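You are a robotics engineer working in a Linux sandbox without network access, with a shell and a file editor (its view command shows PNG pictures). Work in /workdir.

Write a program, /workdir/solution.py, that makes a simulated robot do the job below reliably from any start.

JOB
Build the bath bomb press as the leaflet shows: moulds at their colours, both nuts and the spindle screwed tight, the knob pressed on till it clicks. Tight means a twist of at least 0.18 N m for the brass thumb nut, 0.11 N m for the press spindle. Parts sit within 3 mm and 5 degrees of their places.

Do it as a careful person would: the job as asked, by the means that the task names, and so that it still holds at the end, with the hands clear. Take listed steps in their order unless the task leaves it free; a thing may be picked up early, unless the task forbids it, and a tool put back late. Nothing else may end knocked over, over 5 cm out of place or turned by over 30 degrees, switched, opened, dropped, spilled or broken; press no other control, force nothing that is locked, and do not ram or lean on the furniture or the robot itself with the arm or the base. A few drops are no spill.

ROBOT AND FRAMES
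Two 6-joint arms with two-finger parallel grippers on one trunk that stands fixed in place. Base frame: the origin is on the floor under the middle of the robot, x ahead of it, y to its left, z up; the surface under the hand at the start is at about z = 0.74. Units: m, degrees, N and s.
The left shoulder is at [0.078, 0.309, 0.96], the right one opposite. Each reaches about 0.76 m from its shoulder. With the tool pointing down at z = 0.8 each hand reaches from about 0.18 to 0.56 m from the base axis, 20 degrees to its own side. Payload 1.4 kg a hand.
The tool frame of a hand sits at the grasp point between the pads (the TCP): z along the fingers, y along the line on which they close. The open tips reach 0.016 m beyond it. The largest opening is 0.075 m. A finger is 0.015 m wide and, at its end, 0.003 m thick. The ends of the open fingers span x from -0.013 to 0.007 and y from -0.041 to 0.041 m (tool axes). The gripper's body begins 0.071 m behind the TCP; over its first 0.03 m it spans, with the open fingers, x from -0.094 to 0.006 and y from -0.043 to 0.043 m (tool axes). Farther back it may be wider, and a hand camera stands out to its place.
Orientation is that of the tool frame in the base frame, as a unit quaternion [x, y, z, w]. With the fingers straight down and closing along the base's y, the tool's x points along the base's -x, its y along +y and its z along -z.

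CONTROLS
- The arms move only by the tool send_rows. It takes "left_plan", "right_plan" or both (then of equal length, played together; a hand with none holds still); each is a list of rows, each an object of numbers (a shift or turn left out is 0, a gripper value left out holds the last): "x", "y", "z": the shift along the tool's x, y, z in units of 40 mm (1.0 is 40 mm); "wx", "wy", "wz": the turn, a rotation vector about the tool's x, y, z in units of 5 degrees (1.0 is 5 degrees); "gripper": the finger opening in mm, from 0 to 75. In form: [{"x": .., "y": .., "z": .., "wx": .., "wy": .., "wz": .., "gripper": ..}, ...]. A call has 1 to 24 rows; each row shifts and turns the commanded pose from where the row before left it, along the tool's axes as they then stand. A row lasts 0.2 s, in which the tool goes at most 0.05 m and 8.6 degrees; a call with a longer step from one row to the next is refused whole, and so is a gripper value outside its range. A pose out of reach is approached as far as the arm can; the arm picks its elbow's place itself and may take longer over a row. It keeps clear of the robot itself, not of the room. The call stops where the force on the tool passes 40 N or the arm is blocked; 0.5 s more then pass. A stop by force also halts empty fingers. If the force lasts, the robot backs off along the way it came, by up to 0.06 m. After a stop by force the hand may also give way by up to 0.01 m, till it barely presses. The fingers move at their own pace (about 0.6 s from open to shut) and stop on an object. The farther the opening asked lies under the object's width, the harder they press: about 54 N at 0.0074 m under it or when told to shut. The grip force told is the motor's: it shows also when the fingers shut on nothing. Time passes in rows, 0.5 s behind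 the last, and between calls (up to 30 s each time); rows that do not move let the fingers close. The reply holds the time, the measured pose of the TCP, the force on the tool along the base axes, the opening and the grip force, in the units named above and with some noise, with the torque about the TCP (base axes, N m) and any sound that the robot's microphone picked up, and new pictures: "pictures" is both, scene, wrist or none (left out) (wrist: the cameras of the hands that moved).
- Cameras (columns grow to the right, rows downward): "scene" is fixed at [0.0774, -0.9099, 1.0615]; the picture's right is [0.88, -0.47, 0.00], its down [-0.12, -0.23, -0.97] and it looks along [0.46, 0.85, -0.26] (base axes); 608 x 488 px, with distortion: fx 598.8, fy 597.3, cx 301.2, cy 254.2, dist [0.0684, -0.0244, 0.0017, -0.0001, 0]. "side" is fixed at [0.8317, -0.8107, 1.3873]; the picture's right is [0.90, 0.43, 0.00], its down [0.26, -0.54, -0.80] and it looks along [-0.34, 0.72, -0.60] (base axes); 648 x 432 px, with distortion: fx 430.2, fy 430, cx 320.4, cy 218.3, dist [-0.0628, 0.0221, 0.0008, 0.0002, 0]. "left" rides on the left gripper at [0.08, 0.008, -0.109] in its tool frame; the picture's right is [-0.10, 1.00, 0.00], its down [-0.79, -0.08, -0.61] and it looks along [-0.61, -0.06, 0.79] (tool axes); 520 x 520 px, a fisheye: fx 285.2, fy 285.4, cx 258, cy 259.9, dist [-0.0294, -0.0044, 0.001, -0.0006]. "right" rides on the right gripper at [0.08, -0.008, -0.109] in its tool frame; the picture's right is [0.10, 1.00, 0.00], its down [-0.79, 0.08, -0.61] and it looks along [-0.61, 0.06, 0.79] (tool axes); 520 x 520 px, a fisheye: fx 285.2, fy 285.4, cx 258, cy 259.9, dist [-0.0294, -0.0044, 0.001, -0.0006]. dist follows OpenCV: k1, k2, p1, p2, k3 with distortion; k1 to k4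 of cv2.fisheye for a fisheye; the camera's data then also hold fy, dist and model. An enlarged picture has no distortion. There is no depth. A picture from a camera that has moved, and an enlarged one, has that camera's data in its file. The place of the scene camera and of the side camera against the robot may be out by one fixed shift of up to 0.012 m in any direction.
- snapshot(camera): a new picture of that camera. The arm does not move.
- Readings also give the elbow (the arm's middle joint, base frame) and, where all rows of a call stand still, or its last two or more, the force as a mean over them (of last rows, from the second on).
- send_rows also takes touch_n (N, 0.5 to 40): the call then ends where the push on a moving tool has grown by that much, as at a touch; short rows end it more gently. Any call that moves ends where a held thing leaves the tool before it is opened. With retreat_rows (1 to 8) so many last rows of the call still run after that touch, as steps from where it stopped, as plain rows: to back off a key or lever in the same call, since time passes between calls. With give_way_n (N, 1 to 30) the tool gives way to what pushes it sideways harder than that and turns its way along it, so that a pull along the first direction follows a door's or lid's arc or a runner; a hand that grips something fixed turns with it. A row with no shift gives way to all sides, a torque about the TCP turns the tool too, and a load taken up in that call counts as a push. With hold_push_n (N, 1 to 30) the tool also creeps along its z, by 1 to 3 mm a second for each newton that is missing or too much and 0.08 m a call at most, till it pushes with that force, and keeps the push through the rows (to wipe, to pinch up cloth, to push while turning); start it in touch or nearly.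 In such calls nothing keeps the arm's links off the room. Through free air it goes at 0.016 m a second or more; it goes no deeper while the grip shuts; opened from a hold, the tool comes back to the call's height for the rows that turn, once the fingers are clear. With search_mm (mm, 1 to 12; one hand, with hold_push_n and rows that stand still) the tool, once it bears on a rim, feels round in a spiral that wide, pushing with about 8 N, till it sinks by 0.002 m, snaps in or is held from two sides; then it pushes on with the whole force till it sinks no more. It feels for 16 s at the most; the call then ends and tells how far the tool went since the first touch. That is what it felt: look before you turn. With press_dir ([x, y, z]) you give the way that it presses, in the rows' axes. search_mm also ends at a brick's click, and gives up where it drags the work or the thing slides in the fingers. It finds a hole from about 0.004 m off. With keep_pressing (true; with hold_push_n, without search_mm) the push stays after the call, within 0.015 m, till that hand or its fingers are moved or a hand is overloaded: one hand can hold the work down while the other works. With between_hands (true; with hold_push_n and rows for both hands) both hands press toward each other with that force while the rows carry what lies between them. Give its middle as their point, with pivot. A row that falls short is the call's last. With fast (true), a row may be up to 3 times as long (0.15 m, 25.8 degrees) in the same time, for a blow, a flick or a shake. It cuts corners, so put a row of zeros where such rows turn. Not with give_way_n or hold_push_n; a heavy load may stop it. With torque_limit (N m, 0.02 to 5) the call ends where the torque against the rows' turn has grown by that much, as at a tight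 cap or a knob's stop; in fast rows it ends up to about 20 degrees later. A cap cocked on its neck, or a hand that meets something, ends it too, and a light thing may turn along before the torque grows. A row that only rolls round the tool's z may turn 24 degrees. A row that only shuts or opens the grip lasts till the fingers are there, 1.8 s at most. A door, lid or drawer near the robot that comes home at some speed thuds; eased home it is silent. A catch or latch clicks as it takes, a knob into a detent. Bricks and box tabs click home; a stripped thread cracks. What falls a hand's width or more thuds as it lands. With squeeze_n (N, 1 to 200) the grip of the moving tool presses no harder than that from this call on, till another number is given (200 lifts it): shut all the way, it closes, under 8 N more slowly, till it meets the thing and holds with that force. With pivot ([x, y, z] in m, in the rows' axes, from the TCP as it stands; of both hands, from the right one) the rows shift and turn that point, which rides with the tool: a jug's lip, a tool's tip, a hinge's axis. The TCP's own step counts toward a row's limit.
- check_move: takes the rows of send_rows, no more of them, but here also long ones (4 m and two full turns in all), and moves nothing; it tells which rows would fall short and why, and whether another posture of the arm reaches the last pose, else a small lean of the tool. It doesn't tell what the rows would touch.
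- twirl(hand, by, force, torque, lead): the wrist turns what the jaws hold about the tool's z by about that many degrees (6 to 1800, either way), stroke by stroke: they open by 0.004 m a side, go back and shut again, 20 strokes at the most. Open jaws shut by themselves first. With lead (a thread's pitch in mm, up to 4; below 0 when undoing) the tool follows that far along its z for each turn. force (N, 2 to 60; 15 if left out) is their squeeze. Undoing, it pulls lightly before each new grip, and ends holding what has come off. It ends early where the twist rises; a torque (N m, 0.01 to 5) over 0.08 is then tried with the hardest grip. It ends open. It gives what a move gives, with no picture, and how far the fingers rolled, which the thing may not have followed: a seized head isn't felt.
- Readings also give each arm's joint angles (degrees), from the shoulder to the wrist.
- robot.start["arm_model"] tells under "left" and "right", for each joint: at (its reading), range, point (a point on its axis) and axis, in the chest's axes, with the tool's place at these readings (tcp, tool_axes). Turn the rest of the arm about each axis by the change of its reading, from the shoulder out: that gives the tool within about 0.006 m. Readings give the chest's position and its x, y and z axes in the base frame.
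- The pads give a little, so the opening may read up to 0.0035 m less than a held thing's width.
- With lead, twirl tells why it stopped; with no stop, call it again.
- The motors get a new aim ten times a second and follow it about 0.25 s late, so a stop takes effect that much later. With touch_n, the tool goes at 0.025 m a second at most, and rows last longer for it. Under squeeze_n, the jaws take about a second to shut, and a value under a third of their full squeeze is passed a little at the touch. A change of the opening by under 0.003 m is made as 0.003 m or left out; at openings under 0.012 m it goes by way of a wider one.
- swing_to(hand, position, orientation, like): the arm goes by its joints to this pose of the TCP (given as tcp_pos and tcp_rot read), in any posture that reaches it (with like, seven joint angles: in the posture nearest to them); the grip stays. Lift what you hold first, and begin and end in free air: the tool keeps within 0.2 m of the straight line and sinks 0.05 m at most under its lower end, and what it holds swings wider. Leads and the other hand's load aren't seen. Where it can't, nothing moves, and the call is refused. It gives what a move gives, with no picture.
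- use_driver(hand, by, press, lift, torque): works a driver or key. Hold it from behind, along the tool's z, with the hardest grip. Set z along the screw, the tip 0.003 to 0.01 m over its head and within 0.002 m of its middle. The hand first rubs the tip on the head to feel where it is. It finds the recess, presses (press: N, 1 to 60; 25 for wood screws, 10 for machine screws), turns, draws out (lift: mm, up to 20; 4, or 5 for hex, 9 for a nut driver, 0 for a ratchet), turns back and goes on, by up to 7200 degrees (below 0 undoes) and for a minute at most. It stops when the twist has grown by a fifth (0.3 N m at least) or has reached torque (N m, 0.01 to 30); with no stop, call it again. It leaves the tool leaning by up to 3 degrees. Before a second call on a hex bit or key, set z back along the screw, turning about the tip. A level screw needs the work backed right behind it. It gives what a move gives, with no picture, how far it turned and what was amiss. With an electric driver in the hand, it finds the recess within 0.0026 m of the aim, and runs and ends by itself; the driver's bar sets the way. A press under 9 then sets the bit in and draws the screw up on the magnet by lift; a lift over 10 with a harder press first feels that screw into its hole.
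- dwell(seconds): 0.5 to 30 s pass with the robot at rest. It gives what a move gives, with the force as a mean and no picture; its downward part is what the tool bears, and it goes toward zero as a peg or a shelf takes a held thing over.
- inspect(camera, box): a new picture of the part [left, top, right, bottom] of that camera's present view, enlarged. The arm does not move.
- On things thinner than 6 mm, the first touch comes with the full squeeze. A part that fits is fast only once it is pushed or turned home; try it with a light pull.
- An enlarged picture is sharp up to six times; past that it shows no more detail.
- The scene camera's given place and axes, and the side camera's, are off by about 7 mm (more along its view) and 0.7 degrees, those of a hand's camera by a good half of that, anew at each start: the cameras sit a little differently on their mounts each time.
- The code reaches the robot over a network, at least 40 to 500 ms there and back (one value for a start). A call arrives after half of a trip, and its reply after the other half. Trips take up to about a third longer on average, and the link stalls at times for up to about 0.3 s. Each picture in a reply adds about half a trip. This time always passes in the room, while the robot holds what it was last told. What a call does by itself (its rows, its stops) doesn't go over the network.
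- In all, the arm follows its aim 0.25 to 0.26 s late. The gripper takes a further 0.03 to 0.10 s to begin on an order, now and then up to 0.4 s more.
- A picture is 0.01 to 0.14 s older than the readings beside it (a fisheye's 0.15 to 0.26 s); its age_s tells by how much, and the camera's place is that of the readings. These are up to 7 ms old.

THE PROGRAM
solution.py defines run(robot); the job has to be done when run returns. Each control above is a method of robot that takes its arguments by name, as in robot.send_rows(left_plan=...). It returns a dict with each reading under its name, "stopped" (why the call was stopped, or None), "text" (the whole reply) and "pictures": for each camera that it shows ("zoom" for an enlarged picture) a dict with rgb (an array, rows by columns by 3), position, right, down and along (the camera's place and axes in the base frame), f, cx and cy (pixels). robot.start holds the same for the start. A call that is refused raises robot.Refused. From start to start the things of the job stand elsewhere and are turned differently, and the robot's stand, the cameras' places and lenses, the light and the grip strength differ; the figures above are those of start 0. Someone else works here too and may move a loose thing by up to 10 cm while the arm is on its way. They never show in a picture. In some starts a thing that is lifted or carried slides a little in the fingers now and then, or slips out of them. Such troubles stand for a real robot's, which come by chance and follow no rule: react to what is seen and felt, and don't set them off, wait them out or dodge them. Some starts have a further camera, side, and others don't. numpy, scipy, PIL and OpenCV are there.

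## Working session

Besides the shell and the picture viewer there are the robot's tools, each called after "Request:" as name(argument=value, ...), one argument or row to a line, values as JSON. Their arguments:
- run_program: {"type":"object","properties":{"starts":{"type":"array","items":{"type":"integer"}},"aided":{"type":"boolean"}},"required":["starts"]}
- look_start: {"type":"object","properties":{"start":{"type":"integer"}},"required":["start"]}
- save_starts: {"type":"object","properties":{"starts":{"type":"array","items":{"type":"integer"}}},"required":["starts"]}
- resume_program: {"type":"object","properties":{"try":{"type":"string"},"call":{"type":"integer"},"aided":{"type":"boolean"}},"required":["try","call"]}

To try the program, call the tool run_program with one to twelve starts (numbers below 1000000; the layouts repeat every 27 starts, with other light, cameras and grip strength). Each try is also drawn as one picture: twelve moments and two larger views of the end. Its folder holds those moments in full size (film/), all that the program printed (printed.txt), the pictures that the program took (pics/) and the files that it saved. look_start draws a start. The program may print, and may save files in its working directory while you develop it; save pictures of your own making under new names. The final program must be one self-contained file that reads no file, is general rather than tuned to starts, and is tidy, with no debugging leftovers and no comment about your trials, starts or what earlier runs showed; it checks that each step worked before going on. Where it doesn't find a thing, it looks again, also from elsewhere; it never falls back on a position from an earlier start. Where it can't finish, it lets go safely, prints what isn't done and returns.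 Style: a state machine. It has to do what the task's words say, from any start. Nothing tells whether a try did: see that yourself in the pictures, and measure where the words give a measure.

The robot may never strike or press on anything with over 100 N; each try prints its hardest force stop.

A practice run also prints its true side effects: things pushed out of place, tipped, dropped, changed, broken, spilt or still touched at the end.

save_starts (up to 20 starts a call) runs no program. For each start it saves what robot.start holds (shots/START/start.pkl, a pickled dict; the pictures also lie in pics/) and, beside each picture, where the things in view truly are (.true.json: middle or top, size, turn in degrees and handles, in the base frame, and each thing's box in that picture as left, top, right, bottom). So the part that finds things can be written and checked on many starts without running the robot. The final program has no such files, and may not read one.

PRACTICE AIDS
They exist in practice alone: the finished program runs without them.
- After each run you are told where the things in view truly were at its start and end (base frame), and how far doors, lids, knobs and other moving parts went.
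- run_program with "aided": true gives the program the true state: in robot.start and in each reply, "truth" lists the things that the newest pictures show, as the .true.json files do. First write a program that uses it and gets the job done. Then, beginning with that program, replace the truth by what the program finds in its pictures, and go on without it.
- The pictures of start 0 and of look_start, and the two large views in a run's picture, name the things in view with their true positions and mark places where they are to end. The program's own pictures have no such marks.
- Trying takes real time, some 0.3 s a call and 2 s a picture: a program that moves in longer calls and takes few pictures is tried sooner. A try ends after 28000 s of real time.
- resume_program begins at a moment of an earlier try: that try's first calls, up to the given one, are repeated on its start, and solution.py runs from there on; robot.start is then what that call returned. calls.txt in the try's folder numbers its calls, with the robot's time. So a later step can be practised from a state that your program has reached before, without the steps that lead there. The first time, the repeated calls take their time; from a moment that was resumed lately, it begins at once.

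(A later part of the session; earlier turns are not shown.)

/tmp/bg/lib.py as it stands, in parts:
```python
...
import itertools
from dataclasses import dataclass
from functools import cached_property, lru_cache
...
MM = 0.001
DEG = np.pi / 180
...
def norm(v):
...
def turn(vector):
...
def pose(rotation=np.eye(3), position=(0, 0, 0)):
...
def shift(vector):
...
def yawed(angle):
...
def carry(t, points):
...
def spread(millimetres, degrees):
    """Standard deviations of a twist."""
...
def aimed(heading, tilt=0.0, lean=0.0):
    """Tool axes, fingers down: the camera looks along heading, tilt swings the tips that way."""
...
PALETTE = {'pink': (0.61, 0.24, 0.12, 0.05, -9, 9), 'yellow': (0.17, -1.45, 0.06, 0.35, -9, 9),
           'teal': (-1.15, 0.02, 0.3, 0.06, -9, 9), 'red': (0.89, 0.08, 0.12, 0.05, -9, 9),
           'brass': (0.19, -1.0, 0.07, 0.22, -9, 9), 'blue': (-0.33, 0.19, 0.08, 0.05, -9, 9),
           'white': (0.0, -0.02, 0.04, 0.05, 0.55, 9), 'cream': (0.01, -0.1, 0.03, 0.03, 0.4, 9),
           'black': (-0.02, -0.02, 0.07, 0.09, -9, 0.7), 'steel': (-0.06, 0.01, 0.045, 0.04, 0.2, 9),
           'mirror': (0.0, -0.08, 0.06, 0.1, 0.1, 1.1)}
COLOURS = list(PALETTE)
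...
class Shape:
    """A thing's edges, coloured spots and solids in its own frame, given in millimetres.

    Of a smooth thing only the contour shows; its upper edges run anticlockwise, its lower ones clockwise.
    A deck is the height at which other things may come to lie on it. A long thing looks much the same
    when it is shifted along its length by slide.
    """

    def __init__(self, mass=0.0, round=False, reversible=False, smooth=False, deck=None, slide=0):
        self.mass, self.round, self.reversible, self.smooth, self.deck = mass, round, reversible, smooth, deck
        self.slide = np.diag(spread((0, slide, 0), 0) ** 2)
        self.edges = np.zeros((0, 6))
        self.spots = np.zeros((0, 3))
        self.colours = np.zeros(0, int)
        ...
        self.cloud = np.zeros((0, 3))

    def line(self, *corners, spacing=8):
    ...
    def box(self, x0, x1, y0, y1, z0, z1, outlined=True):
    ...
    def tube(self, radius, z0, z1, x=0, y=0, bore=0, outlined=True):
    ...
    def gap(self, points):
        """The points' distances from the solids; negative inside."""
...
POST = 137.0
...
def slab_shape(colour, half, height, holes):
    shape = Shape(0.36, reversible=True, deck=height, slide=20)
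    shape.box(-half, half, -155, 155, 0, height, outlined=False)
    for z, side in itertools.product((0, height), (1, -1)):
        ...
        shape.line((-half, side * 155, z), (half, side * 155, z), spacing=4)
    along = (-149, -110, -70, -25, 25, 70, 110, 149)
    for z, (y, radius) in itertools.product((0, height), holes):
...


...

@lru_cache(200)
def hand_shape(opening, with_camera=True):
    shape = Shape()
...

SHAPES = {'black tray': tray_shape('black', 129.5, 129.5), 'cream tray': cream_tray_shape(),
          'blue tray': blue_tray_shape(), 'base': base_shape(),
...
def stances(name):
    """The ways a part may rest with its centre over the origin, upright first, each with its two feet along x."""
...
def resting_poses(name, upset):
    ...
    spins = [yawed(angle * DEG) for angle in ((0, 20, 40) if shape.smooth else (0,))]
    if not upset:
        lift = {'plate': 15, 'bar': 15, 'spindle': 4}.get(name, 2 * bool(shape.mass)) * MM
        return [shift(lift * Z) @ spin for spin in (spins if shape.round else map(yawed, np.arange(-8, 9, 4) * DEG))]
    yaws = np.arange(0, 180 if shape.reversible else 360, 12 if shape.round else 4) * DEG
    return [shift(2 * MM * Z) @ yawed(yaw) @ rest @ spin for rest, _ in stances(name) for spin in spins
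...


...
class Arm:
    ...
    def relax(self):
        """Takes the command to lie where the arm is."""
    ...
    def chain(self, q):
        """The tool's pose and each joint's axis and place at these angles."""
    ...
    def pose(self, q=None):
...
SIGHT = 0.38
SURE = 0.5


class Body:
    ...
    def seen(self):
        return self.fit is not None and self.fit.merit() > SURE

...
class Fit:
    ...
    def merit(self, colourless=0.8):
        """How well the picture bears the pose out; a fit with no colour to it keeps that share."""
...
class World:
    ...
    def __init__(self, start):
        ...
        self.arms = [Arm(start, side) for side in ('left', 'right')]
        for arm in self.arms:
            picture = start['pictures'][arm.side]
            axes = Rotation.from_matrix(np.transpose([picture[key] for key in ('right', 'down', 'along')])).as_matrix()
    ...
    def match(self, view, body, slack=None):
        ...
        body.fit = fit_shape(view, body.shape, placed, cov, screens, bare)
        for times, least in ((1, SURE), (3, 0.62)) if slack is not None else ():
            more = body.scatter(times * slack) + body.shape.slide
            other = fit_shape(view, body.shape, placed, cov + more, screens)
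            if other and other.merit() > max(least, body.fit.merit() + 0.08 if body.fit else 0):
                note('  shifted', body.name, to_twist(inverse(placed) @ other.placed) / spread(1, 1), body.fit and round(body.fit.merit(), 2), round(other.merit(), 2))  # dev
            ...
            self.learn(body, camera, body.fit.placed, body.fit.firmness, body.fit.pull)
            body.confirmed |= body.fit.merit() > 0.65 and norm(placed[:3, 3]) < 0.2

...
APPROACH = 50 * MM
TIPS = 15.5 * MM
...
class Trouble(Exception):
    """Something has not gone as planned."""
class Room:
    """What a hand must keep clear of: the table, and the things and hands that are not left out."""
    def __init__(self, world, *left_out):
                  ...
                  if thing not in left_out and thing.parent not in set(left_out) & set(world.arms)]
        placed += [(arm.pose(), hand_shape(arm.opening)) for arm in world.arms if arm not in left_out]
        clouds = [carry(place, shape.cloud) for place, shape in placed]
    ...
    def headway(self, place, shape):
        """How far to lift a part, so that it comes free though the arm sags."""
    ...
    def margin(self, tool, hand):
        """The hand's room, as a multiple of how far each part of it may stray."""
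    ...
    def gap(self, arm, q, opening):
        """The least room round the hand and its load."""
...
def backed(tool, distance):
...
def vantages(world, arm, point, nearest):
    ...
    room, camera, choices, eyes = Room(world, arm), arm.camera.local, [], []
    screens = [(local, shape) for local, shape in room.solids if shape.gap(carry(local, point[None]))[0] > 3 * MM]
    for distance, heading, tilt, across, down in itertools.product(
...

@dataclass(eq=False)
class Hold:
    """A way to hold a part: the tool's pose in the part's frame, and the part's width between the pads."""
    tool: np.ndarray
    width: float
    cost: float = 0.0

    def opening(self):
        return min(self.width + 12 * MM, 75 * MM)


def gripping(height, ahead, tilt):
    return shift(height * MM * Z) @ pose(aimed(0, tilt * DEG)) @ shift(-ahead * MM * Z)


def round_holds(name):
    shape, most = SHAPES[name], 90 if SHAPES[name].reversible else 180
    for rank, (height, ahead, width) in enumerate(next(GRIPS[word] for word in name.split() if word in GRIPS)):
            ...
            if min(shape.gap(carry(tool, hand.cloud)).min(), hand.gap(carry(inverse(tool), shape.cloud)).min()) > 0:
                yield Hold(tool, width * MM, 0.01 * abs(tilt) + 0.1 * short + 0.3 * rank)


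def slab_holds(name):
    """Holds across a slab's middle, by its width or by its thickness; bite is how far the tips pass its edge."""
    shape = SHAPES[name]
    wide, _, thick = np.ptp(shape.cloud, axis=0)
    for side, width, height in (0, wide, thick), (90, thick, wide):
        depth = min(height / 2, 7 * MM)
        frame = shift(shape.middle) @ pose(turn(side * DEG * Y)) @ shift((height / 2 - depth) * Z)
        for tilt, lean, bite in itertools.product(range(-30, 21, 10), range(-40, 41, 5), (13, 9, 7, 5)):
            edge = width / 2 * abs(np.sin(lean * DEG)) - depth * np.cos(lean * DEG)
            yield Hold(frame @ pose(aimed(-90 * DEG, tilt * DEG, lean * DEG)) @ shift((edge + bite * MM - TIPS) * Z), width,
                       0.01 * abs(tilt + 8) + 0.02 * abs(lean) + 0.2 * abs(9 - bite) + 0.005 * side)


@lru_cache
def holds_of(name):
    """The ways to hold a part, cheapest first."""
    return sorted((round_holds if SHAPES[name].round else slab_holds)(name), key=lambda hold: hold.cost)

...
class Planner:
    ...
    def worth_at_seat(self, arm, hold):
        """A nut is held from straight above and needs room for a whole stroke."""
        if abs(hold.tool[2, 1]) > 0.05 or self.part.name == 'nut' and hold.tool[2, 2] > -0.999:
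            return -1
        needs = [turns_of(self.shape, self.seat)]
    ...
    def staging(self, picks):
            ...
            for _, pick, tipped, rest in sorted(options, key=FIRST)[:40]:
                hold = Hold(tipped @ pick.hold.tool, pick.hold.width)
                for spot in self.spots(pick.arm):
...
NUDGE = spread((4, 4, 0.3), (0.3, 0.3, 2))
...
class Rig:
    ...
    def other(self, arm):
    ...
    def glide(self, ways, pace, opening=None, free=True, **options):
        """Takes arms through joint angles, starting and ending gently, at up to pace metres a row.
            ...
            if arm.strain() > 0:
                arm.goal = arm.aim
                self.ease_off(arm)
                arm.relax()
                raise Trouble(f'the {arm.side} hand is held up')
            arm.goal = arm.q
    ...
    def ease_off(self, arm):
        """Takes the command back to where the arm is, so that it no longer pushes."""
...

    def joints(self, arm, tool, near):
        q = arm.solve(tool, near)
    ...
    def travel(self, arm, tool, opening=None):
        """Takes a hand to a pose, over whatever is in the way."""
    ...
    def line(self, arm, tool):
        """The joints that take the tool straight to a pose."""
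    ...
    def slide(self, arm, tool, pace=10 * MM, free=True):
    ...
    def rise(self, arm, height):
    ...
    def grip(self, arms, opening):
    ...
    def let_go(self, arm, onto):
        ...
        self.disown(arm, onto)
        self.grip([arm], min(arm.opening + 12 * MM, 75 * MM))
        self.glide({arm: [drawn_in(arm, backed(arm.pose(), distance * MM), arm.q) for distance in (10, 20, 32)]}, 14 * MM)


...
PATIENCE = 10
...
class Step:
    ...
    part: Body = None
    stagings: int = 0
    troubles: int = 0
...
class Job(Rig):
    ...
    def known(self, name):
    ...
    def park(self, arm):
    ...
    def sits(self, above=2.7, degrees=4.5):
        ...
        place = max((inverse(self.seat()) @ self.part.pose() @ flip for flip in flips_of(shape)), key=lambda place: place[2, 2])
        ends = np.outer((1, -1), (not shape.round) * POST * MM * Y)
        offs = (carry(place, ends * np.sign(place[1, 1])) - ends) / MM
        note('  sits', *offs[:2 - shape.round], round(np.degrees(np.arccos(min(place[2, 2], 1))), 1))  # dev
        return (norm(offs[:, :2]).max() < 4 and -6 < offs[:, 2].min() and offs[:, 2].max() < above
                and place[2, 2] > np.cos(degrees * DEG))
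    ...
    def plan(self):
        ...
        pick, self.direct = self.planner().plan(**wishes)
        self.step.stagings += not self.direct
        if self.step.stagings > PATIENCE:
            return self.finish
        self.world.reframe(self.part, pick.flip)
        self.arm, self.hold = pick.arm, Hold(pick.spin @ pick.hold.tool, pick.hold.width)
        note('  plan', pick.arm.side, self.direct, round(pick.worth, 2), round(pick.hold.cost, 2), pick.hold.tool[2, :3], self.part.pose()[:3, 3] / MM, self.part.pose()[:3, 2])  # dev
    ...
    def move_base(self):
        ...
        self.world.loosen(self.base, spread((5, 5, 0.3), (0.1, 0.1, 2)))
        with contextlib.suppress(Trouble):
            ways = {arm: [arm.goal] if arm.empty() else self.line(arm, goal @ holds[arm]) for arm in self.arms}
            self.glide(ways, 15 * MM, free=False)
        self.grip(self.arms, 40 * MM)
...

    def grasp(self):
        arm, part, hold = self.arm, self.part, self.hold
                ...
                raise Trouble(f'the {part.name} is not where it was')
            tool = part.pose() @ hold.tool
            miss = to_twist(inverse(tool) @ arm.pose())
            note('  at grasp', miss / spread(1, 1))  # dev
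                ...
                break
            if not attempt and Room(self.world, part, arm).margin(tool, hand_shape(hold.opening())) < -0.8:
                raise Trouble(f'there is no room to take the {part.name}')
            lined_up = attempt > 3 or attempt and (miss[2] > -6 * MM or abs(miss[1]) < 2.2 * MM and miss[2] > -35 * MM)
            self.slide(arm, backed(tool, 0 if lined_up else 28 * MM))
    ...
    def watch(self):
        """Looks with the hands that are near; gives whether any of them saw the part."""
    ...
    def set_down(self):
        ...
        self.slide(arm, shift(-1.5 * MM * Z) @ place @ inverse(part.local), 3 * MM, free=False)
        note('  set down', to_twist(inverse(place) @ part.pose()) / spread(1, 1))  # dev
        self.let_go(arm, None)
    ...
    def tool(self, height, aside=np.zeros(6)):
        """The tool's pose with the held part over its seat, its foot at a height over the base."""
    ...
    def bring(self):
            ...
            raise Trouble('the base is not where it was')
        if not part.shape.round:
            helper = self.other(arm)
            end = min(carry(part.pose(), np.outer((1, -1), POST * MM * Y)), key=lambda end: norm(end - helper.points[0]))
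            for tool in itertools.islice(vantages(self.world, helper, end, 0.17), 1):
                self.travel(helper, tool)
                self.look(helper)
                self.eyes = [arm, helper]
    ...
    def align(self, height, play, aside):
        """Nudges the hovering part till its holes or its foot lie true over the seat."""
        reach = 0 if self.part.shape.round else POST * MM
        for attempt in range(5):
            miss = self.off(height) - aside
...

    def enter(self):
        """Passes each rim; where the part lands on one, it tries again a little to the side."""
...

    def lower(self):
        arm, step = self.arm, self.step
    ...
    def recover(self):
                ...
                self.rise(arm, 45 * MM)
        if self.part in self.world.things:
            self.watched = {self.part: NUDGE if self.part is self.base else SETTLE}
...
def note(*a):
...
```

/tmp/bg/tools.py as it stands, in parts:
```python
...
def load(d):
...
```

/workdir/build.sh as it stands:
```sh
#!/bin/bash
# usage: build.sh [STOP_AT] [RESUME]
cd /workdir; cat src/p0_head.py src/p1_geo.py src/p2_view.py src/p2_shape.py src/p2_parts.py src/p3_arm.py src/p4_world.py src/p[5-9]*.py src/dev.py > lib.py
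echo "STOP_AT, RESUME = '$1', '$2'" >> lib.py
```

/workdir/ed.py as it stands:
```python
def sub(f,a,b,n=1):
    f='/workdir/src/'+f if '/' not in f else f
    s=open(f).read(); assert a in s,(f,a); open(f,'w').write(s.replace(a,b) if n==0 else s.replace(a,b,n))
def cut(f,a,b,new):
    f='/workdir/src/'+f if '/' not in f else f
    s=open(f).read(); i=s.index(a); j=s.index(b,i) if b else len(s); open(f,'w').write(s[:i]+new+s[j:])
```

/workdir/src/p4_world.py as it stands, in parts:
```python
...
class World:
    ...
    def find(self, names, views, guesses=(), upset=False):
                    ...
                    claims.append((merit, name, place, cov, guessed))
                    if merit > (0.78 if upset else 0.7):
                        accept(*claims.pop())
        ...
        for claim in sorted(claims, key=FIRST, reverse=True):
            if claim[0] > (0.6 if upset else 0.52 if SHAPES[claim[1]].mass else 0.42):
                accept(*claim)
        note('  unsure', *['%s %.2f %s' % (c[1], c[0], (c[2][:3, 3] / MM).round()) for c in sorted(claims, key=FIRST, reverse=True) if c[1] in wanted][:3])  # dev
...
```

```bash
cd /workdir && cat > /tmp/e.py <<'EOF'
from ed import *
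# F palette
sub('p2_view.py',"'red': (0.89, 0.08, 0.12, 0.05, -9, 9)","'red': (0.88, 0.04, 0.18, 0.09, -9, 9)")
sub('p2_view.py',"'black': (-0.02, -0.02, 0.07, 0.09, -9, 0.7), 'steel': (-0.06, 0.01, 0.045, 0.04, 0.2, 9)","'black': (-0.03, 0.02, 0.07, 0.09, -9, 0.7), 'steel': (-0.03, 0.0, 0.06, 0.04, 0.2, 9)")
sub('p2_view.py',"'mirror': (0.0, -0.08, 0.06, 0.1, 0.1, 1.1)","'mirror': (0.03, -0.11, 0.06, 0.1, 0.1, 1.1)")
# shape traits
sub('p2_shape.py','''    A deck is the height at which other things may come to lie on it. A long thing looks much the same
    when it is shifted along its length by slide.
    """

    def __init__(self, mass=0.0, round=False, reversible=False, smooth=False, deck=None, slide=0):
        self.mass, self.round, self.reversible, self.smooth, self.deck = mass, round, reversible, smooth, deck
        self.slide = np.diag(spread((0, slide, 0), 0) ** 2)
''','''    A deck is the height at which other things may come to lie on it. A long thing looks much the same
    when it is shifted along its length by slide. A fit counts as a sighting if its merit is over sure.
    """

    def __init__(self, mass=0.0, round=False, reversible=False, smooth=False, deck=None, slide=0, sure=0.5):
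        self.mass, self.round, self.reversible, self.smooth, self.deck = mass, round, reversible, smooth, deck
        self.slide, self.sure = np.diag(spread((0, slide, 0), 0) ** 2), sure
''')
sub('p2_parts.py',"deck=height, slide=20)","deck=height, slide=20, sure=0.65)")
sub('p2_parts.py','''    along = (-149, -110''','''    for x, y in itertools.product((-half, half), (-155, 155)):
        shape.line((x, y, 0), (x, y, height), spacing=4)
    along = (-149, -110''')
cut('p2_parts.py',"    if not upset:\n        lift","    yaws = np.arange(0, 180",'''    if not upset and shape.round:
        return [shift((4 if name == 'spindle' else 2) * MM * Z) @ spin for spin in spins]
    if not upset:
        rests = [pose()]
        if shape.mass:
            (flat, _), (edge, _) = stances(name)[:2]
            rests = [shift(lift * MM * Z) @ rest for lift, rest in ((15, flat), (2, flat), (2, edge))]
        return [yawed(yaw * DEG) @ rest for rest in rests for yaw in range(-8, 9, 4)]
''')
sub('p2_parts.py','''SHAPES = {'black tray\'''','''def berth_shape():
    """The room round a hand that the robot keeps the other one out of."""
    shape = Shape()
    shape.box(-57, 35, -73, 73, -30, 43, outlined=False)
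    shape.box(-122, 35, -91, 91, -133, -30, outlined=False)
    shape.box(-15, 135, -51, 51, -167, -72, outlined=False)
    shape.tube(64, -240, -133, x=-44, outlined=False)
    return shape


BERTH = berth_shape()
SHAPES = {'black tray\'''')
sub('p4_world.py',"SURE = 0.5\n","")
sub('p4_world.py',"self.fit.merit() > SURE","self.fit.merit() > self.shape.sure")
sub('p4_world.py',"for times, least in ((1, SURE), (3, 0.62)) if slack","for times, surer in ((1, 0), (3, 0.12)) if slack")
sub('p4_world.py',"> max(least, body.fit.merit() + 0.08","> max(body.shape.sure + surer, body.fit.merit() + 0.08")
sub('p4_world.py',"body.fit.merit() > 0.65 and","body.fit.merit() > body.shape.sure + 0.15 and")
# B
sub('p5_plan.py',"placed += [(arm.pose(), hand_shape(arm.opening)) for arm in world.arms if arm not in left_out]","placed += [(arm.pose(), BERTH) for arm in world.arms if arm not in left_out]")
sub('p5_plan.py',"    screens = [(local, shape) for local, shape in room.solids if shape.gap(carry(local, point[None]))[0] > 3 * MM]",
"    solids = [(local, hand_shape(40 * MM) if shape is BERTH else shape) for local, shape in room.solids]\n    screens = [(local, shape) for local, shape in solids if shape.gap(carry(local, point[None]))[0] > 3 * MM]")
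# C
cut('p5_plan.py','@dataclass(eq=False)\nclass Hold','def gripping','''@dataclass(eq=False)
class Hold:
    """A way to hold a part: the tool's pose in the part's frame, and the part's width between the pads.

    The fingers come to it wider by spare. Only a square hold will do to fit the part.
    """
    tool: np.ndarray
    width: float
    cost: float = 0.0
    square: bool = True
    spare: float = 12 * MM

    def opening(self):
        return min(self.width + self.spare, 75 * MM)


''')
sub('p5_plan.py',"0.01 * abs(tilt) + 0.1 * short + 0.3 * rank)","0.01 * abs(tilt) + 0.1 * short + 0.3 * rank, name != 'nut' or not tilt)")
cut('p5_plan.py','def slab_holds','@lru_cache\ndef holds_of','''def slab_holds(name):
    """Holds across a slab, by its width or by its thickness; bite is how far the tips pass its edge."""
    shape = SHAPES[name]
    wide, _, thick = np.ptp(shape.cloud, axis=0)
    middle = itertools.product([0], range(-30, 21, 10), range(-40, 41, 5), (13, 9, 7, 5))
    aside = itertools.product((-32, -18, 18, 32), (-30, -10, 10), range(-40, 41, 10), (11, 7))
    for (side, width, height), (along, tilt, lean, bite) in itertools.product(
            ((0, wide, thick), (90, thick, wide)), itertools.chain(middle, aside)):
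        depth, sine, cosine = min(height / 2, 7 * MM), abs(np.sin(lean * DEG)), np.cos(lean * DEG)
        frame = shift(shape.middle) @ pose(turn(side * DEG * Y)) @ shift((0, along * MM, height / 2 - depth))
        reach = width / 2 * sine - depth * cosine + bite * MM - TIPS
        cost = 0.01 * abs(tilt + 8) + 0.02 * (abs(lean) + abs(along)) + 0.2 * abs(9 - bite) + 0.005 * side
        yield Hold(frame @ pose(aimed(-90 * DEG, tilt * DEG, lean * DEG)) @ shift(reach * Z), width, cost,
                   not (side or lean or along), 12 * MM + max(width * (cosine - 1) + 2 * depth * sine, 0))


''')
sub('p5_plan.py','''        """A nut is held from straight above and needs room for a whole stroke."""
        if abs(hold.tool[2, 1]) > 0.05 or self.part.name == 'nut' and hold.tool[2, 2] > -0.999:
''','''        """A nut needs room for a whole stroke."""
        if not hold.square:
''')
sub('p7_job.py',"Hold(pick.spin @ pick.hold.tool, pick.hold.width)","replace(pick.hold, tool=pick.spin @ pick.hold.tool)")
sub('p5_plan.py',"hold = Hold(tipped @ pick.hold.tool, pick.hold.width)","hold = replace(pick.hold, tool=tipped @ pick.hold.tool)")
sub('p0_head.py',"import dataclass","import dataclass, replace")
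sub('p7_job.py',"    stagings: int = 0","    rounds: int = 0")
sub('p7_job.py','''        self.step.stagings += not self.direct
        if self.step.stagings > PATIENCE:''','''        self.step.rounds += 1
        if self.step.rounds > 2 * PATIENCE:''')
sub('p7_job.py',"self.step.stagings","self.step.rounds",0)
cut('p7_job.py',"    def grasp(self):","            tool = part.pose() @ hold.tool\n            miss",'''    def elbow_room(self):
        room = Room(self.world, self.part, *self.arms)
        return room.margin(self.part.pose() @ self.hold.tool, hand_shape(self.hold.opening()))

    def grasp(self):
        """Closes in on the part, look by look; plans anew if it turns out to lie less free than was thought."""
        arm, part, hold, room = self.arm, self.part, self.hold, self.elbow_room()
        self.watched, self.eyes = dict.fromkeys([part, *self.known(self.step.tray)], NUDGE), [arm]
        self.park(self.other(arm))
        self.travel(arm, backed(part.pose() @ hold.tool, APPROACH), hold.opening())
        for attempt in range(7):
            if not self.watch():
                raise Trouble(f'the {part.name} is not where it was')
''')
sub('p7_job.py','''            if not attempt and Room(self.world, part, arm).margin(tool, hand_shape(hold.opening())) < -0.8:
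                raise Trouble(f'there is no room to take the {part.name}')
''','''            if not attempt and self.elbow_room() < min(room - 0.5, 0.6):
                note('  replan', round(room, 2), round(self.elbow_room(), 2))  # dev
                return self.plan
            self.watched = {part: NUDGE}
''')
# E
sub('p6_rig.py','''                arm.goal = arm.aim
                self.ease_off(arm)
                arm.relax()
''','''                self.go_slack(arm)
                arm.relax()
''')
sub('p6_rig.py','''    def joints(self, arm''','''    def go_slack(self, arm):
        """Also takes back what the command had in hand to bear a load."""
        arm.goal = arm.aim
        self.ease_off(arm)

    def joints(self, arm''')
sub('p6_rig.py','''        self.grip([arm], min(arm.opening + 12 * MM, 75 * MM))
''','''        self.grip([arm], min(arm.opening + 12 * MM, 75 * MM))
        arm.goal = arm.q
''')
sub('p7_job.py','''        note('  set down', to''','''        if not part.shape.round:
            self.go_slack(arm)
        note('  set down', to''')
# B helper, recover
sub('p7_job.py','''                self.travel(helper, tool)
''','''                with contextlib.suppress(Trouble):
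                    self.travel(helper, tool)
''')
cut('p7_job.py',"        for arm in self.arms:\n            if not arm.held and arm.opening < 70","        if self.part in self.world.things",'''        for arm in self.other(self.arm), self.arm:
            if arm.held:
                self.park(self.other(arm))
                self.rise(arm, Room(self.world, *self.arms).headway(arm.held.pose(), arm.held.shape) + 10 * MM)
            elif arm.pose()[2, 3] < 0.93:
                self.grip([arm], np.clip(arm.opening + 12 * MM, 40 * MM, 75 * MM))
                self.rise(arm, 45 * MM)
''')
# A
cut('p7_job.py',"    def enter(self):","    def lower(self)",'''    def past(self, rim):
        """Whether both ends of the part have gone below a rim."""
        off = self.off(rim)
        return off[2] + self.part.shape.span * abs(off[3]) < -2.5 * MM

    def swivel(self, height):
        """Swings a slab's higher end from side to side, so that its hole drops over the post."""
        lower_end = -self.part.shape.span * np.sign(self.off(height)[3])
        swings = [angle * DEG * np.array([lower_end, 0, 0, 0, 0, 1]) for angle in (1.5, -1.5, 0)]
        way = [self.joints(self.arm, self.tool(height, swing), self.arm.q) for swing in swings]
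        self.glide({self.arm: way}, 3 * MM, free=False)

    def enter(self):
        """Passes each rim; where the part lands on one, it tries again a little to the side."""
        arm, part, step = self.arm, self.part, self.step
        for rim in step.rims:
            play, depth = step.play if rim == step.rims[-1] else 2.5, max(rim - (6 if part.shape.round else 9), step.z - 1)
            for attempt in range(8):
                aside = 0.8 * play * MM * max(attempt - 1, 0) ** 0.5 * np.append(turn(2.4 * attempt * Z)[0], np.zeros(3))
                self.align(rim + 4, 1.6, aside)
                self.watch()
                self.align(rim + 4, max(play / 2, 0.8), aside)
                aside[3:] = self.off(rim)[3:] * (1, 1, part.shape.round)
                self.slide(arm, self.tool(depth, aside), 3 * MM, free=False)
                self.watch()
                note('  entered', self.off(rim) / spread(1, 1))  # dev
                if not part.shape.round and not self.past(rim):
                    self.swivel(depth)
                    self.watch()
                    note('  swivelled', self.off(rim) / spread(1, 1))  # dev
                if self.past(rim):
                    break
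                self.slide(arm, self.tool(rim + 4))
            else:
                raise Trouble(f'the {part.name} does not go in')
        return self.press if step.name == 'knob' else self.lower

''')
sub('p7_job.py',"        reach = 0 if self.part.shape.round else POST * MM\n","        reach = self.part.shape.span\n")
sub('p7_job.py',"np.outer((1, -1), (not shape.round) * POST * MM * Y)","np.outer((1, -1), shape.span * Y)")
sub('p7_job.py',"np.outer((1, -1), POST * MM * Y)), key","np.outer((1, -1), part.shape.span * Y)), key")
sub('p2_shape.py',"        self.edges = np.zeros((0, 6))\n","        self.span = 0.0\n        self.edges = np.zeros((0, 6))\n")
sub('p2_shape.py',"by slide. A fit counts as a sighting if its merit is over sure.","by slide; span is how far from its middle the posts pass through it.\n    A fit counts as a sighting if its merit is over sure.")
sub('p2_parts.py',"    shape.box(-half, half, -155, 155","    shape.span = POST * MM\n    shape.box(-half, half, -155, 155")
# G
sub('p7_job.py',"norm(offs[:, :2]).max() < 4 and -6 <","norm(offs[:, :2]).max() < 7 and -9 <")
EOF
PYTHONPATH=. python /tmp/e.py && ./build.sh && export OMP_NUM_THREADS=1 && python -c "
from lib import *
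for n in 'plate','bar': print(n,len(holds_of(n)),[ (r[:3,2].round(2),r[:3,3]) for r,_ in stances(n)])
" && (python t30.py 022:28 022:27 020:36 > /tmp/a.txt & python t30.py 022:29 022:51 020:51 > /tmp/b.txt; wait; cat /tmp/a.txt /tmp/b.txt)
```

```text
plate 1248 [(array([0., 0., 1.]), array([ 0.,  0., -0.])), (array([1., 0., 0.]), array([-0.  ,  0.  ,  0.02]))]
bar 1248 [(array([0., 0., 1.]), array([ 0.,  0., -0.])), (array([1., 0., 0.]), array([-0.01,  0.  ,  0.01]))]
022:28 66s [] base 0.00 [0 0 0]; bar 0.82 [-6  0 16]; knob 0.94 [ 482 -480  742]; blue tr 0.71 [ 619 -120  741]; cream t 0.87 [ 520 -420  740]; black t 0.59 [523 202 741]; spindle 0.78 [ 597 -618  740]
022:27 67s [] base 0.00 [0 0 0]; bar 0.94 [ 0  0 -1]; knob 0.94 [ 482 -429  741]; cream t 0.85 [ 520 -370  740]; blue tr 0.67 [617 -70 741]; black t 0.56 [532 279 741]; spindle 0.80 [ 605 -501  738]
020:36 68s ['tube'] base 0.00 [0 0 0]; bar 0.90 [ 0 -1 -1]; knob 0.90 [ 469 -510  737]; cream t 0.83 [ 520 -370  739]; black t 0.56 [542 260 743]; blue tr 0.52 [652 -71 740]; spindle 0.75 [ 551 -489  739] ('tube 0.34 [ 565. -369.  745.]', 'tube 0.32 [400. 339. 740.]', 'tube 0.32 [612. 233. 731.]')
022:29 67s [] base 0.00 [0 0 0]; bar 0.91 [ 2 -1 11]; knob 0.89 [ 471 -508  737]; cream t 0.84 [ 521 -369  739]; blue tr 0.65 [620 -71 741]; black t 0.57 [545 247 741]; spindle 0.75 [ 593 -440  743]
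022:51 68s [] base 0.00 [0 0 0]; pink up 0.90 [ 4  0 -3]; bar 0.87 [ 1 -2 -3]; knob 0.91 [ 457 -463  740]; cream t 0.76 [ 518 -370  738]; blue tr 0.70 [618 -71 739]; black t 0.64 [546 250 741]; spindle 0.72 [ 539 -458  745]
020:51 73s [] base 0.00 [0 0 0]; bar 0.86 [ 1 -1 -3]; knob 0.92 [ 457 -463  741]; cream t 0.77 [ 518 -370  738]; blue tr 0.70 [619 -72 738]; tube 0.69 [-3  0 -2]; black t 0.64 [546 250 741]; spindle 0.74 [ 539 -457  745]
```

```bash
cd /workdir && for d in runs/02[02]_start*; do echo $d; grep 'found spindle\|found cream\|found bar' $d/notes.txt | head -3; grep -A1 '== plan spindle' $d/notes.txt | grep '  plan' | head -2; done; cat tools.py | head -60
```

```text
runs/020_start27
  18   30   found cream tray 0.84 [ 509.1  -374.04  739.65] [-0.  0.  1.]
  18   30   found bar 0.6 [ 651.22 -109.4   753.12] [-0.   -0.03  1.  ]
  18   30   found spindle 0.81 [ 591.81 -506.42  738.58] [-0.01  0.    1.  ]
runs/020_start29
  18   26   found bar 0.85 [ 664.5  -149.31  754.55] [-0.    0.04  1.  ]
  18   26   found cream tray 0.83 [ 514.76 -372.23  738.67] [-0. -0.  1.]
  18   26   found spindle 0.77 [ 586.73 -443.2   742.9 ] [0. 0. 1.]
runs/020_start36
  18   26   found cream tray 0.83 [ 504.49 -372.13  739.23] [-0.  0.  1.]
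  18   26   found bar 0.54 [ 643.9  -117.01  753.05] [-0.01  0.01  1.  ]
  18   26   found spindle 0.75 [ 536.5  -491.6   738.72] [0. 0. 1.]
 963 1608   plan right True 1.35 0.15 [ 0.26  0.   -0.97] [ 536.35 -492.99  739.52] [ 0.01 -0.01  1.  ]
runs/020_start51
  18   23   found cream tray 0.76 [ 532.68 -366.79  738.23] [ 0. -0.  1.]
  18   23   found bar 0.56 [672.74   4.34 752.68] [-0.02  0.    1.  ]
  18   23   found spindle 0.73 [ 555.08 -454.15  744.83] [-0.04 -0.08  1.  ]
runs/022_start27
  18   30   found bar 0.95 [644.77 -85.01 754.48] [-0.  0.  1.]
  18   30   found cream tray 0.85 [ 502.55 -382.44  739.67] [0. 0. 1.]
  18   30   found spindle 0.8 [ 584.57 -515.3   738.02] [-0.    0.01  1.  ]
runs/022_start28
  18   28   found cream tray 0.87 [ 509.27 -412.6   740.25] [-0.    0.01  1.  ]
  18   28   found bar 0.52 [ 685.03 -155.54  749.76] [0.07 0.05 1.  ]
  23   74   found spindle 0.65 [ 550.26 -495.59  793.18] [ 0.49 -0.16 -0.86]
runs/022_start29
  18   26   found bar 0.83 [ 650.67 -147.03  753.63] [-0.01  0.04  1.  ]
  18   26   found cream tray 0.84 [ 499.09 -370.24  739.42] [-0.  0.  1.]
  18   26   found spindle 0.75 [ 570.94 -441.56  742.87] [ 0. -0.  1.]
runs/022_start51
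  18   23   found bar 0.87 [672.81 -43.6  753.07] [-0. -0.  1.]
  18   23   found cream tray 0.76 [ 532.18 -367.2   738.41] [ 0. -0.  1.]
  18   23   found spindle 0.74 [ 554.96 -454.94  744.59] [-0.03 -0.08  1.  ]
 613  947   plan right True 1.5 0.0 [ 0.  0. -1.] [ 554.87 -456.66  745.08] [-0.04 -0.06  1.  ]
import pickle,glob,cv2,numpy as np
from mont import mont
def load(d):
    f=open(glob.glob(f'/workdir/runs/{d}/log.pkl')[0],'rb'); L=[]
    while True:
        try: x=pickle.load(f)
        except Exception: break
        if isinstance(x,list): return [e[:3] for e in x]
        L.append(x)
    return L
def shots(L,cams=('left','right')):
    out=[]; last={}
    for i,(n,k,r) in enumerate(L):
        last={**last,**r}; out+=[(i,c,last) for c in r.get('pictures',{}) if c in cams]
    return out
def overlay(W,v,things=None,sc=1.5):
    import lib
    im=cv2.resize(v.rgb,None,fx=sc,fy=sc,interpolation=cv2.INTER_CUBIC); im=(255*np.clip(im/np.percentile(im,99),0,1)**0.8).astype('uint8'); cam=v.arm.camera.pose()
    for t in things or W.things+[v.arm.hand]:
        Z=lib.inverse(cam)@t.pose(); h=t is v.arm.hand
        e=lib.visible(v,t.shape,Z,[] if h else v.screens+W.screens(cam,t),h)[0]
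        col=(0,255,0) if t.fit and t.fit.merit()>0.4 else (255,0,0)
        for u in v.project(lib.carry(Z,e[:,:3])): cv2.circle(im,tuple(int(x) for x in ((u+0.5)*sc-0.5)*16),12,col,-1,cv2.LINE_AA,4)
    return im
np.set_printoptions(precision=2,suppress=True,linewidth=190)
KIND={'press base':'base','mould sleeve':'sleeve','stop tube':'tube','brass thumb nut':'nut','wide press plate':'plate','red head bar':'bar'}
def truth_poses(start):
    from truth import things
    from lib import turn,pose,Z,DEG
    O=[]
    for t in things(start%27):
        k=KIND.get(t['name'],t['name']); R=turn(Z*(t['yaw']+90)*DEG) if k in('base','plate','bar') else np.eye(3)
        p=np.array([*t['centre'][:2],t['foot_top_z'][0]])
        if k=='base': p+=R@[0.0055,0,0.019]
        O.append((k,pose(R,p)))
    return sorted(O,key=lambda o:o[0]!='base')
def replay_truth(d,extra=()):
    """views with camera poses in the true frame"""
    import lib
    L=load(d); W=lib.World(L[0][2]); V=[]
    for k,T in truth_poses(int(d.split('start')[1])):
        W.things.append(W.enrol(lib.Body(k,lib.SHAPES[k],None,T),lib.spread((0.4,0.4,0.15),(0.05,0.05,0.3 if k in('base','plate','bar') else 0))))
    last=L[0][2]
    for i,(n,k,r) in enumerate(L):
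        if 'left_tcp_pos' in r: last=r
        for c,p in r.get('pictures',{}).items():
            side=k.get('camera') if c=='zoom' else c
            if side not in('left','right') or i==0: continue
            for a in W.arms: a.read(last)
            v=lib.View(p); a=W.arms[side=='right']; W.absorb(v,a,{}); v.eye=a.camera.pose(); v.i=i; v.fits=[(t,t.fit) for t in W.things if t.fit]; V.append(v)
    return W,V
def rays(v,uv):
    d=(np.asarray(uv,float)-v.centre)/v.focal
    if v.fisheye is None: return np.concatenate([d,np.ones_like(d[...,:1])],-1)
    r=np.linalg.norm(d,axis=-1,keepdims=True)+1e-9; t=r.copy()
    for _ in range(6): t=r/np.polyval([*v.fisheye[::-1],1],t*t)
    return np.concatenate([d/r*np.sin(t),np.cos(t)],-1)
def hit(v,uv,val,ax=2):
    d=rays(v,uv)@v.eye[:3,:3].T; o=v.eye[:3,3]; return o+d*((val-o[ax])/d[...,ax])[...,None]
def ortho(v,x0,x1,y0,y1,z,res=0.0005):
```

```bash
cd /workdir && cat > /tmp/e.py <<'EOF'
from ed import *
sub('p4_world.py',"if merit > (0.78 if upset else 0.7):","if merit > max(SHAPES[name].sure + 0.2, 0.78 * upset):")
sub('p4_world.py',"""            if claim[0] > (0.6 if upset else 0.52 if SHAPES[claim[1]].mass else 0.42):
""","""            shape = SHAPES[claim[1]]
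            if claim[0] > max(shape.sure + (0.02 if shape.mass else -0.08), 0.6 * upset):
""")
EOF
PYTHONPATH=. python /tmp/e.py && ./build.sh && cat fake.py && cat t33.py
```

```text
import lib
from lib import *
from tools import *
import sys,time
class Fake:
    class Refused(Exception): pass
    def __init__(s,J): s.J=J; s.rows=0; s.calls=0; s.looks=0; s.C={a:a.chain(a.aim)[0] for a in J.arms}; s.q={a:a.aim for a in J.arms}; s.g={a:a.opening for a in J.arms}
    def reply(s):
        r={'stopped':None,'text':'','heard':'snap'}
        for a in s.J.arms:
            r[a.side+'_tcp_pos']=s.C[a][:3,3]; r[a.side+'_tcp_rot']=Rotation.from_matrix(s.C[a][:3,:3]).as_quat(); j=np.zeros(7); j[JOINTS]=np.degrees(s.q[a]); r[a.side+'_joint angles']=j; r[a.side+'_grip_width']=s.g[a]
            r[a.side+'_ft_torque']=[0,0,0.5]; r[a.side+'_contact_force']=[0,0,0]
        return r
    def send_rows(s,**k):
        s.calls+=1; s.rows+=max(len(k.get(a.side+'_plan',[])) for a in s.J.arms); m=3 if k.get('fast') else 1
        for a in s.J.arms:
            for row in k.get(a.side+'_plan',[]):
                t=np.array([row.get(x,0) for x in('x','y','z','wx','wy','wz')])*spread(40,5)
                assert norm(t[:3])<0.05*m and norm(t[3:])<8.6*DEG*m,t
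                s.C[a]=s.C[a]@from_twist(t); s.q[a]=a.joints_for(s.C[a],s.q[a],-0.2)[0]
                if 'gripper' in row: s.g[a]=row['gripper']*MM or (0.012 if s.J.step.name=='base' else s.J.hold.width)
        return s.reply()
def look(J,arm,*a):
    J.robot.looks+=1
    for t in J.world.things: t.fit=Fit(None,None,None,0.9,0.9,100,0)
Job.look=look
_w=Job.watch
def watch(J):
    if J.robot.state=='release': J.part.local=inverse(J.base.pose())@J.seat()
    return _w(J)
Job.watch=watch
def make(st):
    class R: start=load('009_start'+st)[0][2]
    J=Job(R); J.world=W=undump(pickle.load(open('/tmp/W%s.pkl'%st,'rb'))); J.left,J.right=J.arms=W.arms; J.arm=J.right; J.base=J.known('base')[0]
    for a in J.arms: a.hand.shape=hand_shape(a.opening); a.relax()
    for t in J.known('spindle'):
        if t.local[1,3]>0: W.forget(t)
    if not J.known('spindle'): W.add('spindle',{'27':shift((.591,-.509,.74)),'28':shift((.583,-.612,.74)),'32':shift((.579,-.552,.74)),'43':shift((.475,-.528,.74)),'46':shift((.66,-.53,.74))@yawed(2.5)@stances('spindle')[2][0]}.get(st,J.guesses('spindle')[0]),np.eye(6)*1e-6)
    if len(J.known('tube'))<2: W.add('tube',shift((.554,-.372,.753))@pose(turn(78*DEG*Y)),np.eye(6)*1e-6)
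    J.robot=Fake(J); return J
def short(n): return n[:1]+n[-11:-9] if ' m' in n else n[:3]
def play(J,until=lambda J:False,verbose=False):
    out=[]; state=J.choose
    def nt(*a):
        if a[0]=='  route' and a[3]<-4: out.append('r%.0f'%a[3])
        if a[0]=='  stage': out.append('(%d,%d|%.0f>%.0f)'%(a[1][0],a[1][1],np.degrees(np.arccos(a[2][2].clip(-1,1))),np.degrees(np.arccos(a[3][2].clip(-1,1)))))
        if verbose: print(*a)
    lib.note=nt
    while state and not until(J):
        J.robot.state=state.__name__; nt('==',state.__name__,J.step and J.step.name)
        if state.__name__=='grasp': out.append('%s:%s%.0f'%(short(J.part.name),J.arm.side[0],np.degrees(np.arccos(-J.hold.tool[2,2].clip(-1,1)))))
        if state.__name__=='finish' and J.step: out.append('GAVE UP'); break
        try: state=state()
        except Trouble as e: out.append('TROUBLE(%s)'%e); state=J.recover
    return out
if __name__=='__main__':
    for st in sys.argv[2:]:
        J=make(st); t0=time.time(); out=play(J,verbose=sys.argv[1]=='v')
        print(st,'cpu %.0f robot %.0fs looks %d'%(time.time()-t0,J.robot.rows*0.2+J.robot.calls*0.8,J.robot.looks),*out,flush=True)
# dry test: the step's part lies dropped somewhere along its way
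from fake import *
import copy
st=sys.argv[1]; seed=int(sys.argv[2]); N=int(sys.argv[3]); idx=[int(a) for a in sys.argv[4:]]
rng=np.random.default_rng(seed)
J=make(st)
for i in idx:
    play(J,until=lambda J:J.steps[i-1].part is not None and J.robot.__dict__.get('state')=='tick_off')
    saved=dump(J); name=J.steps[i].name
    for n in range(N):
        K=undump(saved); K.robot=Fake(K)
        for a in K.arms: a.hand.shape=hand_shape(a.opening)
        K.step=K.steps[i]
        parts=[p for p in K.known(name) if all(p is not s.part for s in K.steps)]; part=min(parts,key=lambda p:norm((p.pose()-K.seat())[:3,3]))
        for p in parts:
            if p is not part: p.name='x'; 
        for s in K.steps[i+1:]:
            if s.name==name: s.name='x'
        S=stances(name); k=n%len(S); room=Room(K.world,part,*K.arms); a,b=part.pose()[:3,3],K.seat()[:3,3]
        for _ in range(3000):
            p=a+(b-a)*rng.uniform()+rng.normal(size=3)*0.05; p[2]=TABLE
            yaw=rng.uniform(0,6.28) if part.shape.round else rng.normal()*0.5
            P=shift(p)@yawed(yaw)@S[k][0]
            if p[0]>0.22 and room.gaps(P,part.shape,floor=-1)[1].min()>0.002: break
        part.local=P; t0=time.time()
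        try: out=play(K,until=lambda J:J.steps[i].part is not None)
        except Exception as e: out=[traceback.format_exc()[-400:]]
        print(st,name[-11:],'stance',k,'%.0f'%np.degrees(np.arccos(P[2,2].clip(-1,1))),(p[:2]*1000).round(),'yaw %.0f gap %.0f cpu %.0f'%(yaw/DEG,room.gaps(P,part.shape,floor=-1)[1].min()*1000,time.time()-t0),*[o[:60] if 'TROUB' in o else o for o in out[:12]],'OK' if K.steps[i].part else 'FAIL',flush=True)
```

```bash
cd /workdir && export OMP_NUM_THREADS=1 && (timeout 550 python fake.py q 27 28 29 32 33 36 > /tmp/a.txt 2>&1 & timeout 550 python fake.py q 41 43 46 49 51 52 > /tmp/b.txt 2>&1; wait; cat /tmp/a.txt /tmp/b.txt)
```

```text
The press is built.
27 cpu 56 robot 767s looks 211 tlo:l5 ylo:l5 plo:l5 sle:l25 sle:l25 sle:l50 (400,100|0>0) sle:l0 tup:l0 yup:l0 pup:l0 tub:r20 tub:r25 pla:r21 (360,-500|0>0) pla:r0 bar:r27 (399,-80|16>0) bar:r0 nut:r0 nut:r0 (400,0|0>0) nut:l0 spi:r25 kno:r0
The press is built.
28 cpu 66 robot 729s looks 210 tlo:l5 ylo:l5 plo:l5 sle:l25 sle:l20 sle:l45 (400,400|0>0) sle:l0 tup:l0 yup:l0 pup:l0 tub:r20 tub:r25 pla:r20 (400,-119|0>0) pla:r10 bar:r65 (385,-459|49>0) bar:r0 nut:r0 nut:r0 (400,0|0>0) nut:l0 spi:r35 kno:r0
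The press is built.
29 cpu 65 robot 727s looks 212 tlo:l5 ylo:l5 plo:l5 sle:l30 sle:l30 sle:l45 (400,40|0>0) sle:l0 tup:l0 yup:l0 pup:l0 tub:r20 tub:r25 pla:r11 (400,-79|0>0) pla:r0 bar:r27 (382,-459|32>0) bar:r0 nut:r0 nut:r0 (400,0|0>0) nut:l0 spi:r20 kno:r0
The press is built.
32 cpu 73 robot 755s looks 207 tlo:l5 ylo:l5 plo:l5 sle:l35 sle:l30 sle:l25 tup:l0 yup:l15 pup:l0 tub:r20 tub:r25 pla:r11 (400,-159|0>0) pla:r0 bar:r22 (399,-159|16>0) bar:r0 nut:r0 nut:r0 (400,-19|0>0) nut:l0 spi:r30 kno:r5
The press is built.
33 cpu 57 robot 772s looks 216 tlo:l5 ylo:l5 plo:l5 sle:l25 sle:l20 sle:l50 (400,100|0>0) sle:l0 tup:l0 yup:l0 pup:l0 tub:r20 tub:r25 pla:r21 (360,-500|0>0) pla:r0 bar:r32 (360,-500|16>0) bar:r0 nut:r0 nut:r0 (400,0|0>0) nut:l0 spi:r15 kno:r0
The press is built.
36 cpu 59 robot 755s looks 213 tlo:l5 ylo:l5 plo:l5 sle:l30 sle:l25 sle:l20 tup:l0 yup:l0 pup:l0 tub:r20 tub:r55 (380,0|0>0) tub:l20 pla:r14 (401,-79|19>0) pla:r0 bar:r27 (360,-500|16>0) bar:r0 nut:r0 nut:r0 (400,0|0>0) nut:l0 spi:r15 kno:r5
The press is built.
41 cpu 60 robot 706s looks 216 tlo:l5 ylo:l5 plo:l5 sle:l25 sle:l25 sle:l25 tup:l0 yup:l0 pup:l0 tub:r20 tub:r25 pla:r10 bar:r25 (399,-79|16>0) bar:r0 nut:r0 nut:r0 (400,0|0>0) nut:l0 spi:r10 kno:r0
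The press is built.
43 cpu 58 robot 724s looks 206 tlo:l5 ylo:l5 plo:l5 sle:l30 sle:l30 sle:l0 tup:l0 yup:l0 pup:l0 tub:r20 tub:r25 pla:r21 (340,-500|0>0) pla:r0 bar:r22 (399,-79|16>0) bar:r0 nut:r0 nut:r0 (400,0|0>0) nut:l0 spi:r5 kno:r10
The press is built.
46 cpu 77 robot 768s looks 206 tlo:l5 ylo:l5 plo:l5 sle:l30 sle:l30 sle:l25 tup:l20 yup:l0 pup:l0 tub:r20 tub:r25 pla:r21 (400,-139|0>0) pla:r0 bar:r27 (399,-140|16>0) bar:r0 nut:r0 nut:r0 (400,0|0>0) nut:l0 spi:r45 kno:r5
The press is built.
49 cpu 60 robot 739s looks 224 tlo:l5 ylo:l5 plo:l5 sle:l35 sle:l25 sle:l45 (420,360|0>0) sle:l0 tup:l0 yup:l15 pup:l0 tub:r20 tub:r25 pla:r11 (400,-159|0>0) pla:r0 bar:r27 (399,-160|16>0) bar:r0 nut:r0 nut:r0 (400,-19|0>0) nut:l0 spi:r20 kno:r10
The press is built.
51 cpu 57 robot 712s looks 211 tlo:l5 ylo:l5 plo:l5 sle:l30 (360,220|0>0) sle:l0 sle:l30 sle:l40 tup:l0 yup:l0 pup:l0 tub:r25 tub:r25 pla:r11 (420,-59|0>0) pla:r10 bar:r27 (399,-180|16>0) bar:r0 nut:r0 (400,0|0>0) nut:l0 nut:r0 spi:r0 kno:r0
The press is built.
52 cpu 68 robot 780s looks 220 tlo:l5 ylo:l5 plo:l5 sle:l30 sle:l25 sle:l50 (400,380|0>0) sle:l0 tup:l0 yup:l0 pup:l0 tub:r20 tub:r25 pla:r11 (400,-139|0>0) pla:r10 bar:r22 (399,-139|16>0) bar:r0 nut:r0 nut:r5 (400,0|0>0) nut:l0 spi:r20 kno:r0
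```

```bash
cd /workdir && ./build.sh && cp lib.py solution.py
```

```text
(no output)
```

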